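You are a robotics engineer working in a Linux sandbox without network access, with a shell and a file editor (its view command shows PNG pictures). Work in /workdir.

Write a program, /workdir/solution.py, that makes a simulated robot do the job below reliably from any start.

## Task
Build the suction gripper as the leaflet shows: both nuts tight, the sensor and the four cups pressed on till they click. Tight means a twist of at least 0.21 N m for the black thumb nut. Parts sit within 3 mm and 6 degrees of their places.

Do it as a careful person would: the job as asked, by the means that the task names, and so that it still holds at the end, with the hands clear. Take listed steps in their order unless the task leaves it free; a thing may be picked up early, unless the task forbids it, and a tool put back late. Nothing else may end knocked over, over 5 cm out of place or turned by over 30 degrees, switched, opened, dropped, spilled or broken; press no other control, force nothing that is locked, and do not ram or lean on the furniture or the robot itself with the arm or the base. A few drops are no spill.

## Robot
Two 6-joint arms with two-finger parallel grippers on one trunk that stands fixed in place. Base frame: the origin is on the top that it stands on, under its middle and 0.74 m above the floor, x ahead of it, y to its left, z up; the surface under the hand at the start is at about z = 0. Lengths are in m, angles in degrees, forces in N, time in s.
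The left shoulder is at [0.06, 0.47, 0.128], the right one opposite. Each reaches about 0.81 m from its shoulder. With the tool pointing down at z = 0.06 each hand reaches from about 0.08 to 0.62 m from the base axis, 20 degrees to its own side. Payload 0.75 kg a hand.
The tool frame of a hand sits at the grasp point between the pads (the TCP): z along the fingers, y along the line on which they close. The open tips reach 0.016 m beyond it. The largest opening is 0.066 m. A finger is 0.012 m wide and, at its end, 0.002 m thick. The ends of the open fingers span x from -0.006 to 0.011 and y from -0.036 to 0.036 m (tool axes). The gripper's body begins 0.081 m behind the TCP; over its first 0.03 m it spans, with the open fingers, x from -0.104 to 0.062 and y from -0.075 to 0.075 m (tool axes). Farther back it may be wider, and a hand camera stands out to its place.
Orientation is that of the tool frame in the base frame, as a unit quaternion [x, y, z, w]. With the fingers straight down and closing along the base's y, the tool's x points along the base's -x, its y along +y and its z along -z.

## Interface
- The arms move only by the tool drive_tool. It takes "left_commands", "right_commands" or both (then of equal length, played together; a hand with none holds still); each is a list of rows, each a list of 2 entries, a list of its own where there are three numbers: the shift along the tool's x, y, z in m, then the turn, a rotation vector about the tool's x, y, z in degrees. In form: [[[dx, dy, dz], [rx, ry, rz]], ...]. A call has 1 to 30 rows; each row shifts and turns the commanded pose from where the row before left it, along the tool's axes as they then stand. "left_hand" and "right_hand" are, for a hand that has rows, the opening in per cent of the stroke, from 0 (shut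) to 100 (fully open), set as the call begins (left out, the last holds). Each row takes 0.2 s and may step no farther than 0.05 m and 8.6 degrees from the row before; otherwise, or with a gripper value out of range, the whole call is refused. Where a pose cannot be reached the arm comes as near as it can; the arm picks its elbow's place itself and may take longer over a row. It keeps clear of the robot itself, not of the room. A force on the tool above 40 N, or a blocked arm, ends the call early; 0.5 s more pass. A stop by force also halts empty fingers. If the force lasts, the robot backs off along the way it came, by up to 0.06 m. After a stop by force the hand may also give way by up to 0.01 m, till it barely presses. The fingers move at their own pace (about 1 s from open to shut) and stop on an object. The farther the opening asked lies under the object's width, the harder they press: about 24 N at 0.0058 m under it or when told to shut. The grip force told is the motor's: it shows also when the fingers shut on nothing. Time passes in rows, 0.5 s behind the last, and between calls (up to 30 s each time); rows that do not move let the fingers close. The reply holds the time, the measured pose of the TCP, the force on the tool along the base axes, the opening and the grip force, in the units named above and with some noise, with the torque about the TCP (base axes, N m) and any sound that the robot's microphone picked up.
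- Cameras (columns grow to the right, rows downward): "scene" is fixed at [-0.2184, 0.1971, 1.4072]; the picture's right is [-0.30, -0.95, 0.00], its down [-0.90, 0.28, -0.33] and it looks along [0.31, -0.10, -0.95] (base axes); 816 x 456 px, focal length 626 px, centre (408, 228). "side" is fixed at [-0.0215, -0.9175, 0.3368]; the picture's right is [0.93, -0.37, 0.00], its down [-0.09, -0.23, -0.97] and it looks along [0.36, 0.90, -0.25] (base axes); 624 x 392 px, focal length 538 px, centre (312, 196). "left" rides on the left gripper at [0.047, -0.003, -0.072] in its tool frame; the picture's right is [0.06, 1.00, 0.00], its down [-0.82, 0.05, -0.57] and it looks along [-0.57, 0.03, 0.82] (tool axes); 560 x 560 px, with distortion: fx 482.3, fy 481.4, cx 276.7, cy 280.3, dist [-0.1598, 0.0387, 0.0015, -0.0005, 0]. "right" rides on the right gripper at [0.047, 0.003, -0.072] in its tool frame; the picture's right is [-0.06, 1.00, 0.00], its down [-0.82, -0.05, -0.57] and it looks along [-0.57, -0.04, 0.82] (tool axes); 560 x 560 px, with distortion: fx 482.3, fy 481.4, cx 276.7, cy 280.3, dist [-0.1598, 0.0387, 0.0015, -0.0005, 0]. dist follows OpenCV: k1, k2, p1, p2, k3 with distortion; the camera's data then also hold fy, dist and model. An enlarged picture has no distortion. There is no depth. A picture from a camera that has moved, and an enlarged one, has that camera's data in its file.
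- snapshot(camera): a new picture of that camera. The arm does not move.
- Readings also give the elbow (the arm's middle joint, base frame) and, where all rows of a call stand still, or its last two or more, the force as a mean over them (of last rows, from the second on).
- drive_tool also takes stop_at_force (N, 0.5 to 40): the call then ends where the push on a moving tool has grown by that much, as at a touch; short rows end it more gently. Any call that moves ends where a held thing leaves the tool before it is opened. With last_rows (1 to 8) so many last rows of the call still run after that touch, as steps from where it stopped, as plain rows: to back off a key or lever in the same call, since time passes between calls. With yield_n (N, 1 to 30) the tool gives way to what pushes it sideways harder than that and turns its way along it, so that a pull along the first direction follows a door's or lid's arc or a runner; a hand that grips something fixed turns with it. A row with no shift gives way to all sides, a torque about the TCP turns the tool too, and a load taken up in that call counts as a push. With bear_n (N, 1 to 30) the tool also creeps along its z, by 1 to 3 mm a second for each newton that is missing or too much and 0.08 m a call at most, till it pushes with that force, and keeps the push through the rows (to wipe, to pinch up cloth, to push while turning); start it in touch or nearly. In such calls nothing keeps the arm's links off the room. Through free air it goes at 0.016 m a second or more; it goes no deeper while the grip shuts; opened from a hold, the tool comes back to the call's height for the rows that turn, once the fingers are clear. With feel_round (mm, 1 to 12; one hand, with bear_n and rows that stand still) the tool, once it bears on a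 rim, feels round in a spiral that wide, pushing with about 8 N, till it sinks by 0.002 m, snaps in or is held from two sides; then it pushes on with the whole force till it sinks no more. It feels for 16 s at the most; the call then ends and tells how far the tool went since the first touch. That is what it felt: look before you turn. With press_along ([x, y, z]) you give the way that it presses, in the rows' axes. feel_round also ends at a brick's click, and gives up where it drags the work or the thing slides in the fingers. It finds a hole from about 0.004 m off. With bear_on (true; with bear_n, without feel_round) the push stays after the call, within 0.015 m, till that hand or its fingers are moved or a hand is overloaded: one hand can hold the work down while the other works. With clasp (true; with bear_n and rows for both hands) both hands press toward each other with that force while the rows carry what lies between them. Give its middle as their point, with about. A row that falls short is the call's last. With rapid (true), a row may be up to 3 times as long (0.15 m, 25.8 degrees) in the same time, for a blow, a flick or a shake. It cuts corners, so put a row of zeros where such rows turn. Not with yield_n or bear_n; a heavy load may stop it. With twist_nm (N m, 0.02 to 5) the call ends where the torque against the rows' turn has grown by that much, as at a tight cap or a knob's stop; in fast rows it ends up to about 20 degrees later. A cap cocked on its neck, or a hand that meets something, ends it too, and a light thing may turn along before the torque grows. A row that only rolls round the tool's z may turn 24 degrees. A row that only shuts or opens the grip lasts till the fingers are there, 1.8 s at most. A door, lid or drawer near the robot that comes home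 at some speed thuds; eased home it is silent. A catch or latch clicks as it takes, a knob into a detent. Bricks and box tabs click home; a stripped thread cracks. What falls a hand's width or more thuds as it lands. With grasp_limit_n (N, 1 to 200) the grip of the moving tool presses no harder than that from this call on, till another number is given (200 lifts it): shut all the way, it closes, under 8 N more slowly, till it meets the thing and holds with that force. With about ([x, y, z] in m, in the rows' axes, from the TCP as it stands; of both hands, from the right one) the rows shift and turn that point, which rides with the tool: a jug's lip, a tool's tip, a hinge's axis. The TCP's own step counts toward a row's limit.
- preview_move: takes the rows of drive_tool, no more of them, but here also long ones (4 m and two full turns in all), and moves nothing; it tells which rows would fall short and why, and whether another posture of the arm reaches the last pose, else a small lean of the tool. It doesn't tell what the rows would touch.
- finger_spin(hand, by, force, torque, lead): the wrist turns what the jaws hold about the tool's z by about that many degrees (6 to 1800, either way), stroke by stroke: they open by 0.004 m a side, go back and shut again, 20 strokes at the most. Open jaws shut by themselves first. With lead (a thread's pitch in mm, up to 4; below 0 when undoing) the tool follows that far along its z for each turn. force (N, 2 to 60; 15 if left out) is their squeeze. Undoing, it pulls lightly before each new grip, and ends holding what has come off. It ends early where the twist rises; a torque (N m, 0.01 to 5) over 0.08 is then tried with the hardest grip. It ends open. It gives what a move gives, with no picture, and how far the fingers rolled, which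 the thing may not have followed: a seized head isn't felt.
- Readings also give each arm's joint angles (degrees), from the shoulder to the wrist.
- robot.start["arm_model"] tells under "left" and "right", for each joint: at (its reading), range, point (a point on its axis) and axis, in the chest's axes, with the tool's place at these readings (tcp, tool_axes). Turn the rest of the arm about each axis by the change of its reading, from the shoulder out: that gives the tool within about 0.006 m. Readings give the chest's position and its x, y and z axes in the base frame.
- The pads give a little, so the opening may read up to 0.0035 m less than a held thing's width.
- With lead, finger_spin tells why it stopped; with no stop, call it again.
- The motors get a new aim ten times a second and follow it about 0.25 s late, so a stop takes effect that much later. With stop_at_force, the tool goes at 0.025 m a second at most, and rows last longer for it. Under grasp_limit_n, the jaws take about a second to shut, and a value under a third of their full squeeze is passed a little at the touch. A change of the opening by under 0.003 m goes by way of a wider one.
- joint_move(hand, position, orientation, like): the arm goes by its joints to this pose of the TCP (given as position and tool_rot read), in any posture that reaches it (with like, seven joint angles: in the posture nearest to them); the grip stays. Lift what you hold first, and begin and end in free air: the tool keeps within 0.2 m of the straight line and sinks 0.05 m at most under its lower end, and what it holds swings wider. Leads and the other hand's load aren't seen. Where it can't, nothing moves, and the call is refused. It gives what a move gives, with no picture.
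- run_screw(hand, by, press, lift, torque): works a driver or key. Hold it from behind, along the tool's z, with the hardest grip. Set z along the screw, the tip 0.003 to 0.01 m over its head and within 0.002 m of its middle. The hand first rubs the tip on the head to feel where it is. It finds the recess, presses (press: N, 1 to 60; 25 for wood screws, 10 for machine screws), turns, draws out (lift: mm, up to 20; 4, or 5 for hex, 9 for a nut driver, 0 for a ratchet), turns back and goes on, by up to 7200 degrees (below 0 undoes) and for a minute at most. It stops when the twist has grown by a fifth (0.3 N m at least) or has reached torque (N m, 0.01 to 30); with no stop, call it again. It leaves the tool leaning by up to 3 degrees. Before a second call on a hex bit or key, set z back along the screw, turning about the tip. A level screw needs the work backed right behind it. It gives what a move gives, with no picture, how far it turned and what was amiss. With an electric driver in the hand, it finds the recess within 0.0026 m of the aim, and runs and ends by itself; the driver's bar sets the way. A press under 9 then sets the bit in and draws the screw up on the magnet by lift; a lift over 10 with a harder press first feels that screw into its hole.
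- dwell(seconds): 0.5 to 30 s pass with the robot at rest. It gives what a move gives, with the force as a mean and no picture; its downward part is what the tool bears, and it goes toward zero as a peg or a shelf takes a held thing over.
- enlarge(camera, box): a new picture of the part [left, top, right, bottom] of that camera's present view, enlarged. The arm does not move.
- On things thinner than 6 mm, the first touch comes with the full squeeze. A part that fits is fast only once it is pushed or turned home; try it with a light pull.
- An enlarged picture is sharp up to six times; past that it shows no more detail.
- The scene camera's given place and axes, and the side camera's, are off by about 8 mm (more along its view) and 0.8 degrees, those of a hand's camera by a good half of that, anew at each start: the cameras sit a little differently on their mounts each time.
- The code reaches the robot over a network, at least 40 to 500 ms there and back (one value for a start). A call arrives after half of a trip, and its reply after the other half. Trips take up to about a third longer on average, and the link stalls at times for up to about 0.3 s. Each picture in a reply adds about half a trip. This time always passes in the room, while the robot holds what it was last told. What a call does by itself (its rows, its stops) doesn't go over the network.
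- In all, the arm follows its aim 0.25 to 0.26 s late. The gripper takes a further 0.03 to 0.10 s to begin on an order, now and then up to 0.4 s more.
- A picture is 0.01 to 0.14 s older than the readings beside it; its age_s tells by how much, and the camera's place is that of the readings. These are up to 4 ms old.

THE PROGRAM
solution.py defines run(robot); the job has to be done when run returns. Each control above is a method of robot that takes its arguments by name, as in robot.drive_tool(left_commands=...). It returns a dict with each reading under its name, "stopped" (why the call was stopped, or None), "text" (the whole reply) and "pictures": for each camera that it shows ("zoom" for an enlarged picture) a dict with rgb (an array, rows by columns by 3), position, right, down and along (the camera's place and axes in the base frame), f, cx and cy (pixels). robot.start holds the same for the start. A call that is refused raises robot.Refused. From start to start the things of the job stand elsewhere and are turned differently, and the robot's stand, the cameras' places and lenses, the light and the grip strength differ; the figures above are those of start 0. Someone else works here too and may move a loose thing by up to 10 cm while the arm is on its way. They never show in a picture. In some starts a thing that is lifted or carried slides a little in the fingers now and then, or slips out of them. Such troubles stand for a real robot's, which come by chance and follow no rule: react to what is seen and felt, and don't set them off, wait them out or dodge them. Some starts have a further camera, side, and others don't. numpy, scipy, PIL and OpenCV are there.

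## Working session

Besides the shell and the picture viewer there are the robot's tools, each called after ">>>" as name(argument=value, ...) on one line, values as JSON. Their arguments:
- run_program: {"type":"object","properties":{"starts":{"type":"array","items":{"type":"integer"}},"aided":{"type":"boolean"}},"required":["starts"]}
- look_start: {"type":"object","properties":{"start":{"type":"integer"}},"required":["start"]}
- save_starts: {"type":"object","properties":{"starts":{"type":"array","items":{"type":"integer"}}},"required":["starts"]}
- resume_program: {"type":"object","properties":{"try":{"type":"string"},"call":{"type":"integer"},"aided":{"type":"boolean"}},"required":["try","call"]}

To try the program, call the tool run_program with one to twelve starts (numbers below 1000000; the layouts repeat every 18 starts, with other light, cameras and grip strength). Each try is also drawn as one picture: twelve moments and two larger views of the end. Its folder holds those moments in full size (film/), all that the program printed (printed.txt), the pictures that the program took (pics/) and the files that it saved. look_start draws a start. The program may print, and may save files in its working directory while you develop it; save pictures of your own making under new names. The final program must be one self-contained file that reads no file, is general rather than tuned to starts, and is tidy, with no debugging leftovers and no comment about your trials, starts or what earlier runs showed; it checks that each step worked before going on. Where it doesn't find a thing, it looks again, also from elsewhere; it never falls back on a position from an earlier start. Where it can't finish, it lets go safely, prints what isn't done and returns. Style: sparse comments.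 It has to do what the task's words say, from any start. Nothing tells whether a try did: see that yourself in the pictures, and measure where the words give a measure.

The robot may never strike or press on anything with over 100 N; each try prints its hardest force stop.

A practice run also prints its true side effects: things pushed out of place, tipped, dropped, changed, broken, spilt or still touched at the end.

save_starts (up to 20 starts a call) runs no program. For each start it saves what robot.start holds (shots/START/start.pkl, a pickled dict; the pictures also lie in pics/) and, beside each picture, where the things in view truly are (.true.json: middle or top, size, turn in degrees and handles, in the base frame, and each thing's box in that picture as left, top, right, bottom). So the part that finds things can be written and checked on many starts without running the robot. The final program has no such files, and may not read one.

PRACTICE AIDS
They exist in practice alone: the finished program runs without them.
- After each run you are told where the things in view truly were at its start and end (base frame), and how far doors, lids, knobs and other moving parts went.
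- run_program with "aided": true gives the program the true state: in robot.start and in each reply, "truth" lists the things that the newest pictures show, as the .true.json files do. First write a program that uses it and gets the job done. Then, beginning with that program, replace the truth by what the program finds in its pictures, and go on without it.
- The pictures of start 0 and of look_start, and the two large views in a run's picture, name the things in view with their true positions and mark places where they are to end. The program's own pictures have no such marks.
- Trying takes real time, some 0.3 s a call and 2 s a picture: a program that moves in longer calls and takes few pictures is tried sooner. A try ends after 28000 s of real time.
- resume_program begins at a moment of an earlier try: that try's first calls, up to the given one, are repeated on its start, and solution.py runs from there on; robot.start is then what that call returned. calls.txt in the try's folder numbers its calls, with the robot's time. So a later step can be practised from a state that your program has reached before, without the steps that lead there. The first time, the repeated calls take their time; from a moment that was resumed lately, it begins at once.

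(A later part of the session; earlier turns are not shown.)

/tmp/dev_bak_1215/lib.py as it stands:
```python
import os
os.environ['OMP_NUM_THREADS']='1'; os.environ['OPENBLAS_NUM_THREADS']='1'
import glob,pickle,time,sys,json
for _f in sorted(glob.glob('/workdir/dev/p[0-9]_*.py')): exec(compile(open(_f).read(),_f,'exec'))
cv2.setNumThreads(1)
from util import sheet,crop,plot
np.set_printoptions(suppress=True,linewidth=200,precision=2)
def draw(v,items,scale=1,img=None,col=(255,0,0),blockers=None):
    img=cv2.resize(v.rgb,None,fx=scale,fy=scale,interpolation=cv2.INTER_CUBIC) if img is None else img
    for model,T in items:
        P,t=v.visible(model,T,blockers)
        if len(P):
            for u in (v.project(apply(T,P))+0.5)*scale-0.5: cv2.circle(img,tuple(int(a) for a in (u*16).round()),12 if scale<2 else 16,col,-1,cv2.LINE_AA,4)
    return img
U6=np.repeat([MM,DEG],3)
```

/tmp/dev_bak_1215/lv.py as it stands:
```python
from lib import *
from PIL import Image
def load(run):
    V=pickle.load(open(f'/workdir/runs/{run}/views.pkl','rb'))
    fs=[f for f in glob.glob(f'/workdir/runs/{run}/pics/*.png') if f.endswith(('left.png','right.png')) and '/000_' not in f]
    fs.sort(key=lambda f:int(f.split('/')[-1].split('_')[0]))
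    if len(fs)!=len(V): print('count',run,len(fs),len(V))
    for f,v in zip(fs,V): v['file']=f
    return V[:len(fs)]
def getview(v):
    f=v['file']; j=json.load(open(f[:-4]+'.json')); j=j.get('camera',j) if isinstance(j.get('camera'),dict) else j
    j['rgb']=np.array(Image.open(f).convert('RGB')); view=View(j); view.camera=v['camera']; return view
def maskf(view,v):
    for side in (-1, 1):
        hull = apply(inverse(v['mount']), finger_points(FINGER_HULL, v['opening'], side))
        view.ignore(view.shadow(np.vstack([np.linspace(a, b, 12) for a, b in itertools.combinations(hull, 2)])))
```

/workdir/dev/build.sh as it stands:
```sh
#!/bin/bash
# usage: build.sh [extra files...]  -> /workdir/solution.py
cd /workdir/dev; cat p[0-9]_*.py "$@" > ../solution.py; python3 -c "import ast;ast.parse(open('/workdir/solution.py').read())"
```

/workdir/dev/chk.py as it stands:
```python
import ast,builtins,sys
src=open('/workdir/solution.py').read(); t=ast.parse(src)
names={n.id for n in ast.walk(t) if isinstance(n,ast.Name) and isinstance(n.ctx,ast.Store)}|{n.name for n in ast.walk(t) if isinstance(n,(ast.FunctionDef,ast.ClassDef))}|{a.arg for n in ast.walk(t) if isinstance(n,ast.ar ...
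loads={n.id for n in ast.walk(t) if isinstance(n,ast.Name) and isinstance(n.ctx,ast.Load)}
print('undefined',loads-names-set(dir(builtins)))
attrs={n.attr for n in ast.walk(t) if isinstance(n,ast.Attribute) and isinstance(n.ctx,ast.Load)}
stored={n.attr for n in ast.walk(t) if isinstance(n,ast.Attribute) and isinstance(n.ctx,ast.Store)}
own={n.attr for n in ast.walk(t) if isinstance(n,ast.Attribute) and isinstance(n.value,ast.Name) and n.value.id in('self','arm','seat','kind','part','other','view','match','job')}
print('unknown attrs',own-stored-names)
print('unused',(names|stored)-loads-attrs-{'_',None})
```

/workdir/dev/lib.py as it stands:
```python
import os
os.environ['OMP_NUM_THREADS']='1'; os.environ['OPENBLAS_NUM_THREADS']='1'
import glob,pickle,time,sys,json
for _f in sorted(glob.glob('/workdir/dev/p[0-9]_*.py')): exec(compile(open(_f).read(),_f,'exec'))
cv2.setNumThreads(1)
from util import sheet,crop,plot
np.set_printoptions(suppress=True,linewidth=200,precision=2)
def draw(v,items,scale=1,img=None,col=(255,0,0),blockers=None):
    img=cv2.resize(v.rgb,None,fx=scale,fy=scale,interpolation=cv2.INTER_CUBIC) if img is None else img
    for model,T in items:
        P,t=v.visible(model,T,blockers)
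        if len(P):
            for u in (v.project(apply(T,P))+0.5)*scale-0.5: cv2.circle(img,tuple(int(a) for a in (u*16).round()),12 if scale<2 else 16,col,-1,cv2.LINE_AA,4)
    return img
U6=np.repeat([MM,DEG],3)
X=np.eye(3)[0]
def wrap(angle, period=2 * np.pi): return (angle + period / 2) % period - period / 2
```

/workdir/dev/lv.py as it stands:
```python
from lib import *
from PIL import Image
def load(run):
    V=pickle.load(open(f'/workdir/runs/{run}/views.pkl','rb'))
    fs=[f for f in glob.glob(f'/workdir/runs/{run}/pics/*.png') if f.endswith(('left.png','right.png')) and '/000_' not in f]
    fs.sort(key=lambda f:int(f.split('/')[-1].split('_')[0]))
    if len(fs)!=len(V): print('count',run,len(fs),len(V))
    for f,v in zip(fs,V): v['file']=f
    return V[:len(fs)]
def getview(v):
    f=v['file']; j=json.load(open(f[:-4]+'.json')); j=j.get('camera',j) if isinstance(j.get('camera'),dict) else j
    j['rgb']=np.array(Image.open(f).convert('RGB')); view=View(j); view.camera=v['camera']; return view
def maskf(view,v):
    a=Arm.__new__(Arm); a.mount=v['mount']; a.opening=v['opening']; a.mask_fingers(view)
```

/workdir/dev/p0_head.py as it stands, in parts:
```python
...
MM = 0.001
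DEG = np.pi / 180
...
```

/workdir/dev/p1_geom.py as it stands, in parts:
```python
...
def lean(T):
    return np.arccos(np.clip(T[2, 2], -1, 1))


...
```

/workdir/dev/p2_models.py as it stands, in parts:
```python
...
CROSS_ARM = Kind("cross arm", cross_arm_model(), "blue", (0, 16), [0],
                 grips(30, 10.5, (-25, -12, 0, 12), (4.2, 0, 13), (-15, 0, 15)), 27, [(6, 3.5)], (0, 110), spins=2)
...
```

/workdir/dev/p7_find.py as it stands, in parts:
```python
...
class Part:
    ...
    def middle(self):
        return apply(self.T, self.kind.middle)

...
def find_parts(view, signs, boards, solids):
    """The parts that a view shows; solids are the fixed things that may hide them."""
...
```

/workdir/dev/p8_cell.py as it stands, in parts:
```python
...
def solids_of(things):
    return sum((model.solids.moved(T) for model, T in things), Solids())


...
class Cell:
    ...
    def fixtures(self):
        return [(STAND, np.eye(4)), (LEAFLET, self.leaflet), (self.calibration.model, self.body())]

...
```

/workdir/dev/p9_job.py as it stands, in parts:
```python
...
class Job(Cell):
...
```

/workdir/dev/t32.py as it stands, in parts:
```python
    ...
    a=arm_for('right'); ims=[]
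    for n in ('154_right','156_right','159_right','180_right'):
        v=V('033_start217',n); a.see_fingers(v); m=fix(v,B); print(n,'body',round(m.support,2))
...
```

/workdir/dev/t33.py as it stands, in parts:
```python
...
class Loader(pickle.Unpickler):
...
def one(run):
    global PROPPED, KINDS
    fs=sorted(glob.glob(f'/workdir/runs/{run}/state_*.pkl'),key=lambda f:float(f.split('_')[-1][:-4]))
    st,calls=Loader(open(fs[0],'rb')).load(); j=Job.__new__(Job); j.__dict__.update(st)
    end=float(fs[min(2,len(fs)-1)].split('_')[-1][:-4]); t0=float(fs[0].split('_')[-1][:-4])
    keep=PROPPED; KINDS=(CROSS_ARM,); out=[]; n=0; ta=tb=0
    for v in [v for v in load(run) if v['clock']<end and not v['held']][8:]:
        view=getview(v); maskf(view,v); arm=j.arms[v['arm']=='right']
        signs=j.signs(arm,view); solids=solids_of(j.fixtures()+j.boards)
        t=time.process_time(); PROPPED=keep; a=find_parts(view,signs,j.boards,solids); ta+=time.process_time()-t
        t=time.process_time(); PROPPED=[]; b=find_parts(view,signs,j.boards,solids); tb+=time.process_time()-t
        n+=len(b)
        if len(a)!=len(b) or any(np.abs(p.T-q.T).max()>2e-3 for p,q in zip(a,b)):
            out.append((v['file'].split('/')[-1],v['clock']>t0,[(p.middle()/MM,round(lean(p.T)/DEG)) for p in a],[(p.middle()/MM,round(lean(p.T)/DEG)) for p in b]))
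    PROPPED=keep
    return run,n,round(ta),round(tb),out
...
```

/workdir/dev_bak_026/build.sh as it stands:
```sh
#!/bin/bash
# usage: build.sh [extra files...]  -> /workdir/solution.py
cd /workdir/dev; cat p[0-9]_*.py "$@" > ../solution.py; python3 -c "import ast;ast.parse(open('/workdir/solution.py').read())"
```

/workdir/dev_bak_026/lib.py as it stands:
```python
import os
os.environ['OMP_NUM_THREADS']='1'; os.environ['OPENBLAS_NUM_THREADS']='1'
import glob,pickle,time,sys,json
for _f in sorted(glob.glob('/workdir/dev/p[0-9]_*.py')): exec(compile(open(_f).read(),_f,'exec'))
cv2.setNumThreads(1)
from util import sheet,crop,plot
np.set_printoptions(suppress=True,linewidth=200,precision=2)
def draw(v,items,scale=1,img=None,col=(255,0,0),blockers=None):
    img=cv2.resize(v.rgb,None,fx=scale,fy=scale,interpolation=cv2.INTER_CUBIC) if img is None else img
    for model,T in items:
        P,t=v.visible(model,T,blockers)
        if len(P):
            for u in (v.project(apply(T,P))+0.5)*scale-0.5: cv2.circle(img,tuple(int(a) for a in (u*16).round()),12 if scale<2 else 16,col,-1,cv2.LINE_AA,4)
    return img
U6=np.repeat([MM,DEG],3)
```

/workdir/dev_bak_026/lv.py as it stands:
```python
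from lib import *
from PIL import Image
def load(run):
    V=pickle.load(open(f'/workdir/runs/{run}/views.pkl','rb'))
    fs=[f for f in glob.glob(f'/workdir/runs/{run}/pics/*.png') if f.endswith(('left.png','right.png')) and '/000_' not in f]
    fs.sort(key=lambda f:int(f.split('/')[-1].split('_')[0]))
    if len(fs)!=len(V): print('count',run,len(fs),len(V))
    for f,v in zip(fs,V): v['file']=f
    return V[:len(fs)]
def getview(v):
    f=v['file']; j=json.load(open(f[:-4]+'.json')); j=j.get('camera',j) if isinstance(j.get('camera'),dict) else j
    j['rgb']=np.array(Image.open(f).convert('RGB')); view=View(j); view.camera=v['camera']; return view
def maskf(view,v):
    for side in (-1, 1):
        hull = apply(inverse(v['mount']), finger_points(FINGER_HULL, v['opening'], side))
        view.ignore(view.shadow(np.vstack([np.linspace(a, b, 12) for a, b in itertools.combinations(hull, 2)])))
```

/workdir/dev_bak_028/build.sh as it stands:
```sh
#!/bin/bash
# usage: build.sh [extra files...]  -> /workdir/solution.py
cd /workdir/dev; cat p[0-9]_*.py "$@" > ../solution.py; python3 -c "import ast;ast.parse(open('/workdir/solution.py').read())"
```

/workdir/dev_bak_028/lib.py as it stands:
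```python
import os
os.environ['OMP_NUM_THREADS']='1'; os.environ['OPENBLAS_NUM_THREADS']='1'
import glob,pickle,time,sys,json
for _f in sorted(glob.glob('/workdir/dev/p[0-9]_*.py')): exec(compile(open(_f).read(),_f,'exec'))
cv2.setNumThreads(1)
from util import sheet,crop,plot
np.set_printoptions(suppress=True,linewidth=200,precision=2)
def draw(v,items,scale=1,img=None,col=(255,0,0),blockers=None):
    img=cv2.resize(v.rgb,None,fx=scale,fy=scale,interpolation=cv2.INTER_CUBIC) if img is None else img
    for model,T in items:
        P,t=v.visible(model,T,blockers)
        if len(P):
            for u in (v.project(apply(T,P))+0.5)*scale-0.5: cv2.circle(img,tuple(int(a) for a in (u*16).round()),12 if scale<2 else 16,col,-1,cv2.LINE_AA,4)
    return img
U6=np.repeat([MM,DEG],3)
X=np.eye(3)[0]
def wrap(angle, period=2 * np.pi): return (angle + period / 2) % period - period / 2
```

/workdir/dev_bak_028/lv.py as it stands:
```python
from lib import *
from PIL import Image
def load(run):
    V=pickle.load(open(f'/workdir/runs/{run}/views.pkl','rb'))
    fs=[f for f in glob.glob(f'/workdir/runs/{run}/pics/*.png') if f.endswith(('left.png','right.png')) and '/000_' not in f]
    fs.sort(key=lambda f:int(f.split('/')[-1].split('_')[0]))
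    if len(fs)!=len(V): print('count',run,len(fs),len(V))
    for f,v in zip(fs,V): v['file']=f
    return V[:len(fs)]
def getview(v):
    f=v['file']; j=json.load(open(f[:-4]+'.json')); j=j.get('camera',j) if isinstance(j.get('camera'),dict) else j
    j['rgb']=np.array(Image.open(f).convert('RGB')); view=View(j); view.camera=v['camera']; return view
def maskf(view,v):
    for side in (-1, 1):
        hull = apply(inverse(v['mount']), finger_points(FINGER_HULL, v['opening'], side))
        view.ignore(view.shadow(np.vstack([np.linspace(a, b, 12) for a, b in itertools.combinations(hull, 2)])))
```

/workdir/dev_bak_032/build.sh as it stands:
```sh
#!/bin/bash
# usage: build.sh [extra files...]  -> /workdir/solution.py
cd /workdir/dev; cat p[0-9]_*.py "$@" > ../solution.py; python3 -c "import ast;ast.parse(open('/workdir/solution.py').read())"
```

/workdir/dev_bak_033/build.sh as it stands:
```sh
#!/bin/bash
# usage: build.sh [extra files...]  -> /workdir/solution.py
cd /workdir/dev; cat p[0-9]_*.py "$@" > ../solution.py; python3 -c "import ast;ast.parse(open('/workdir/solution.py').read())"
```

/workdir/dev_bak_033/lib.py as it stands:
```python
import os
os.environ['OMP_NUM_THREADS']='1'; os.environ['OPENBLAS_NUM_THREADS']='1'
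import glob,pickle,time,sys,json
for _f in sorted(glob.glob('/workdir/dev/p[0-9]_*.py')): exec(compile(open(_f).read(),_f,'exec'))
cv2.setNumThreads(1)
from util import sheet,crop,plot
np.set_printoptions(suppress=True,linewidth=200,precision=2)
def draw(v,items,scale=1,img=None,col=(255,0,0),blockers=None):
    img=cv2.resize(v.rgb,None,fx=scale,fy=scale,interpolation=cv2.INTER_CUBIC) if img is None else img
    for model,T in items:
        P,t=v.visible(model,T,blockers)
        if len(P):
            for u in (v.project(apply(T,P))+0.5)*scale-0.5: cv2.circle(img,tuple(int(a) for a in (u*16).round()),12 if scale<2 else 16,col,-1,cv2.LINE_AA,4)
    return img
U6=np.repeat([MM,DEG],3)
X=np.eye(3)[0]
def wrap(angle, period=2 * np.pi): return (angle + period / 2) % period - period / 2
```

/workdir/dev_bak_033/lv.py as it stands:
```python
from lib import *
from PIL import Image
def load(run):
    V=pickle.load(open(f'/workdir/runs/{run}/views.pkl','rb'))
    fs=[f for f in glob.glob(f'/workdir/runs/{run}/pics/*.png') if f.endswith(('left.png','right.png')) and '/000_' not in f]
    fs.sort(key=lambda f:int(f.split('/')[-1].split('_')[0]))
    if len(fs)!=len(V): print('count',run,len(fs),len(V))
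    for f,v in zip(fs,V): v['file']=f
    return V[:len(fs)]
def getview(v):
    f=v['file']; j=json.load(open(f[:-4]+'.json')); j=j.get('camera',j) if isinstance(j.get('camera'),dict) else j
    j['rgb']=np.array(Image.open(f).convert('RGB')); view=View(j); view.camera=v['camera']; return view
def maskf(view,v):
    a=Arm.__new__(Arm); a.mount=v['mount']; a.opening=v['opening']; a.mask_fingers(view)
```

```bash
cd /workdir/dev; pkill -f t33.py; uptime; ps aux --sort=-%cpu | head -4 | cut -c1-150; timeout -s INT 20 python3 -c "
from t33 import *
import t33
t=time.time(); V=load('035_start217'); print(len(V),time.time()-t,flush=True)
print(one('035_start217'))" 2>&1 | tail -14 | cut -c1-200
```

```text
 01:54:43 up 21:21,  0 users,  load average: 1.84, 1.28, 0.64
USER       PID %CPU %MEM    VSZ   RSS TTY      STAT START   TIME COMMAND
root        51  1.6  0.0      0     0 ?        S    Dec23  21:28 [kswapd0]
root         1  0.3  0.3  64780 12904 ?        S<Ll Dec23   4:03 /process_api --firecracker-init --addr 0.0.0.0:2024 --max-ws-buffer-size 32768 --bloc
    t=time.process_time(); PROPPED=keep; a=find_parts(view,signs,j.boards,solids); ta+=time.process_time()-t
                                           ~~~~~~~~~~^^^^^^^^^^^^^^^^^^^^^^^^^^^^
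  File "/workdir/dev/p7_find.py", line 151, in find_parts
    part = explain(view, evidence * clear, spot, kinds, boards, solids)
  File "/workdir/dev/p7_find.py", line 202, in explain
    for kind, slant, T in guesses(view, evidence, spot, kinds, boards, solids):
                          ~~~~~~~^^^^^^^^^^^^^^^^^^^^^^^^^^^^^^^^^^^^^^^^^^^^^
  File "/workdir/dev/p7_find.py", line 185, in guesses
    score, move = overlay(evidence, cast(eye, apply(T, kind.patch)), 0.45 * np.ptp(kind.patch[:, 0]))
                  ~~~~~~~^^^^^^^^^^^^^^^^^^^^^^^^^^^^^^^^^^^^^^^^^^^^^^^^^^^^^^^^^^^^^^^^^^^^^^^^^^^^
  File "/workdir/dev/p7_find.py", line 57, in overlay
    _, score, _, best = cv2.minMaxLoc(cv2.matchTemplate(window, template, cv2.TM_CCORR))
                                      ~~~~~~~~~~~~~~~~~^^^^^^^^^^^^^^^^^^^^^^^^^^^^^^^^
KeyboardInterrupt
```

```bash
cd /workdir/dev; sed -i "s/for n in ('154_right','156_right','159_right','180_right'):/KINDS=(CROSS_ARM,)\n    for n in ('156_right','159_right'):/" t32.py; (timeout 60 python3 t32.py > /tmp/a0 2>&1 &); sed -i "s/for v in \[v for v in load(run) if v\['clock'\]<end and not v\['held'\]\]\[8:\]:/for v in [v for v in load(run) if (575<v['clock']<600 or 641<v['clock']<660) and not v['held']]:/; s/if len(a)!=len(b) or any/if 1 or any/" t33.py; timeout 60 python3 -c "
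from t33 import *
r=one('035_start217'); print(r[:4]); [print(o) for o in r[4]]" 2>&1 | cut -c1-250; cat /tmp/a0 | cut -c1-150; ./build.sh; python3 chk.py; diff ../keep/solution_tidy_033.py.bak ../solution.py
```

```text
('035_start217', 8, 20, 20)
('236_right.png', True, [(array([261., 180.,  27.]), 0), (array([210., -92.,  60.]), 23), (array([449., 126.,  14.]), 0)], [(array([261., 180.,  27.]), 0), (array([210., -92.,  60.]), 23), (array([449., 126.,  14.]), 0)])
('238_right.png', True, [(array([210., -90.,  59.]), 23)], [(array([210., -90.,  59.]), 23)])
('240_right.png', True, [(array([210., -91.,  60.]), 23)], [(array([210., -91.,  60.]), 23)])
('270_left.png', True, [(array([260., 181.,  26.]), 8), (array([447., 125.,  13.]), 1)], [(array([260., 181.,  26.]), 8), (array([447., 125.,  13.]), 1)])
('272_left.png', True, [(array([260., 178.,  28.]), 0)], [(array([260., 178.,  28.]), 0)])
{'name': 'gripper body', 'centre': [0.309, -0.051, 0.044], 'size': [0.2, 0.14, 0.087], 'yaw': 139.0, 'tilt': 0, 'foot_top_z': [0.0, 0.087], 'box': [35
156_right body 0.38
    cross arm [206.5 -95.   61.9] 22.6 -110 2.5
   3.2 s
159_right body 0.45
    cross arm [207.5 -94.3  59.3] 23.2 -109 3.46
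    spring [441.8 127.4  12.3] 0.3 0 0.37
   9.1 s
undefined set()
unknown attrs set()
unused {'sums', '__add__', '__init__'}
17c17
< Y, Z = np.eye(3)[1:]
---
> X, Y, Z = np.eye(3)
973c973,974
<             self.follow([self.q + sparse_step(J / scale[:, None], wish)], learn=0.4)
---
>             if self.follow([self.q + sparse_step(J / scale[:, None], wish)], learn=0.4)["stopped"]:
>                 return miss
1286a1288,1289
> SLANTING = 11 * DEG
> PROPPED = list(itertools.product(np.array([16, 23]) * DEG, np.arange(0, 360, 9) * DEG))
1401c1404,1405
<     modes = np.kron(np.eye(2), axes) * [0.4 if coiled else across, across, 1.2, 1.5, 1.5, yaw] * POSE_UNITS
---
>     play = (5, 4, 4) if model is CROSS_ARM.model and lean(T) > SLANTING else (1.2, 1.5, 1.5)
>     modes = np.kron(np.eye(2), axes) * [0.4 if coiled else across, across, *play, yaw] * POSE_UNITS
1445a1450,1455
> def is_propped(T, solids):
>     """Whether a cross arm at T slants, with something close under its raised half."""
>     under = apply(T, np.outer(np.arange(-85, 1, 5) * MM, X))
>     return lean(T) > SLANTING and abs(solids.distance(under).min()) < 12 * MM
> 
> 
1450c1460,1461
<         for slant, azimuth in kind.attitudes({SPRING: 12, SENSOR: 48}.get(kind, 20)):
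---
>         propped = PROPPED * (kind is CROSS_ARM and height == 0)
>         for slant, azimuth in kind.attitudes({SPRING: 12, SENSOR: 48}.get(kind, 20)) + propped:
1461c1472,1474
<         edges = view.visible(kind.model, inverse(view.camera) @ T) if score > least else [[]]
---
>         if score < least or kind is CROSS_ARM and slant > 0 and not is_propped(T, solids):
>             continue
>         edges = view.visible(kind.model, inverse(view.camera) @ T)
1478,1479c1491,1495
<             inside = kind is not CROSS_ARM and solids.distance(apply(match.T, kind.model.skin)).min() < -5 * MM
<             if merit > max(least - bonus, enough) and match.support > 0.28 and score > 0.33 and not inside:
---
>             if kind is CROSS_ARM:
>                 possible = slant == 0 or is_propped(match.T, solids)
>             else:
>                 possible = solids.distance(apply(match.T, kind.model.skin)).min() >= -5 * MM
>             if merit > max(least - bonus, enough) and match.support > 0.28 and score > 0.33 and possible:
1882c1898
<         """Moves away the small parts that a cross arm would stand over."""
---
>         """Moves away the parts that a cross arm would stand over, but for its twin lying flat."""
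1886c1902,1903
<                 if part.kind is not CROSS_ARM and roof.query(apply(part.T, part.kind.model.skin)[:, :2])[0].min() < 20 * MM:
---
>                 under = roof.query(apply(part.T, part.kind.model.skin)[:, :2])[0].min() < 20 * MM
>                 if under and (part.kind is not CROSS_ARM or lean(part.T) > SLANTING):
1904,1905c1921,1922
<         arm.stroke(tool, point, 1.5 * MM * reach.way, 3 * MM, learn=0.5)
<         if np.linalg.norm(arm.settle(tool, point, 0, 1 * MM, tries=4)) > 4.5 * MM:
---
>         stopped = arm.stroke(tool, point, 1.5 * MM * reach.way, 3 * MM, learn=0.5)["stopped"]
>         if stopped or np.linalg.norm(arm.settle(tool, point, 0, 1 * MM, tries=4)) > 4.5 * MM:
1968c1985
<         kind, latched = seat.kind, self.ear.latched
---
>         kind, latched, axis = seat.kind, self.ear.latched, arm.held.T[:3, 2]
1980a1998,1999
>             if kind is NUT and arm.held.T[:3, 2] @ axis < np.cos(9 * DEG):
>                 raise Trouble("it has tipped in the fingers")
```

```bash
cd /workdir/dev; timeout 60 python3 - <<'E' 2>&1 | cut -c1-220
from t33 import *
import lib
run='035_start217'
fs=sorted(glob.glob(f'/workdir/runs/{run}/state_*.pkl'),key=lambda f:float(f.split('_')[-1][:-4]))
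st,calls=Loader(open(fs[0],'rb')).load(); j=Job.__new__(Job); j.__dict__.update(st)
lib.KINDS=(CROSS_ARM,); keep=lib.PROPPED; f0=lib.fit_on_table
def f(view,model,T,*a):
    m=f0(view,model,T,*a); print('      guess lean %.0f -> lean %.1f sup %.2f xx %.0f n %d'%(lean(T)/DEG,lean(m.T)/DEG,m.support,m.x@m.x,m.count),m.x.round()); return m
lib.fit_on_table=f
for v in load(run):
    if v['file'].endswith(('270_left.png','238_right.png')):
        view=getview(v); maskf(view,v); arm=j.arms[v['arm']=='right']
        signs=j.signs(arm,view); solids=solids_of(j.fixtures()+j.boards)
        for P in (keep,[]):
            lib.PROPPED=P; t=time.process_time(); a=find_parts(view,signs,j.boards,solids)
            print(v['file'][-13:],len(P),[(p.middle()/MM,round(lean(p.T)/DEG)) for p in a],'%.1f s'%(time.process_time()-t))
E
```

```text
      guess lean 16 -> lean 23.4 sup 0.70 xx 16 n 419 [ 2.  2.  2. -0.  2. -0.]
      guess lean 0 -> lean 2.8 sup 0.34 xx 8 n 423 [ 1. -1.  1. -0. -2. -0.]
      guess lean 0 -> lean 2.8 sup 0.34 xx 5 n 422 [ 0. -1.  1. -0. -2.  1.]
238_right.png 80 [(array([210., -90.,  59.]), 23)] 1.7 s
      guess lean 0 -> lean 2.8 sup 0.34 xx 8 n 423 [ 1. -1.  1. -0. -2. -0.]
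      guess lean 0 -> lean 2.8 sup 0.34 xx 5 n 422 [ 0. -1.  1. -0. -2.  1.]
238_right.png 0 [(array([201., -77.,  28.]), 3)] 0.6 s
      guess lean 0 -> lean 7.5 sup 0.47 xx 27 n 441 [ 0. -1. -1. -5.  1.  0.]
      guess lean 0 -> lean 7.5 sup 0.47 xx 29 n 441 [ 1. -1. -1. -5.  1. -1.]
/270_left.png 80 [(array([260., 181.,  26.]), 8)] 2.1 s
      guess lean 0 -> lean 7.5 sup 0.47 xx 27 n 441 [ 0. -1. -1. -5.  1.  0.]
      guess lean 0 -> lean 7.5 sup 0.47 xx 29 n 441 [ 1. -1. -1. -5.  1. -1.]
/270_left.png 0 [(array([260., 181.,  26.]), 8)] 0.7 s
```

```bash
cd /workdir/dev; ./build.sh; cp ../solution.py ../keep/solution_tidy_036.py.bak; md5sum ../solution.py; grep -c "pickle\|open(" ../solution.py
```

```text
64f200a5f852dbd84dd9f875e7333ef6  ../solution.py
0
```

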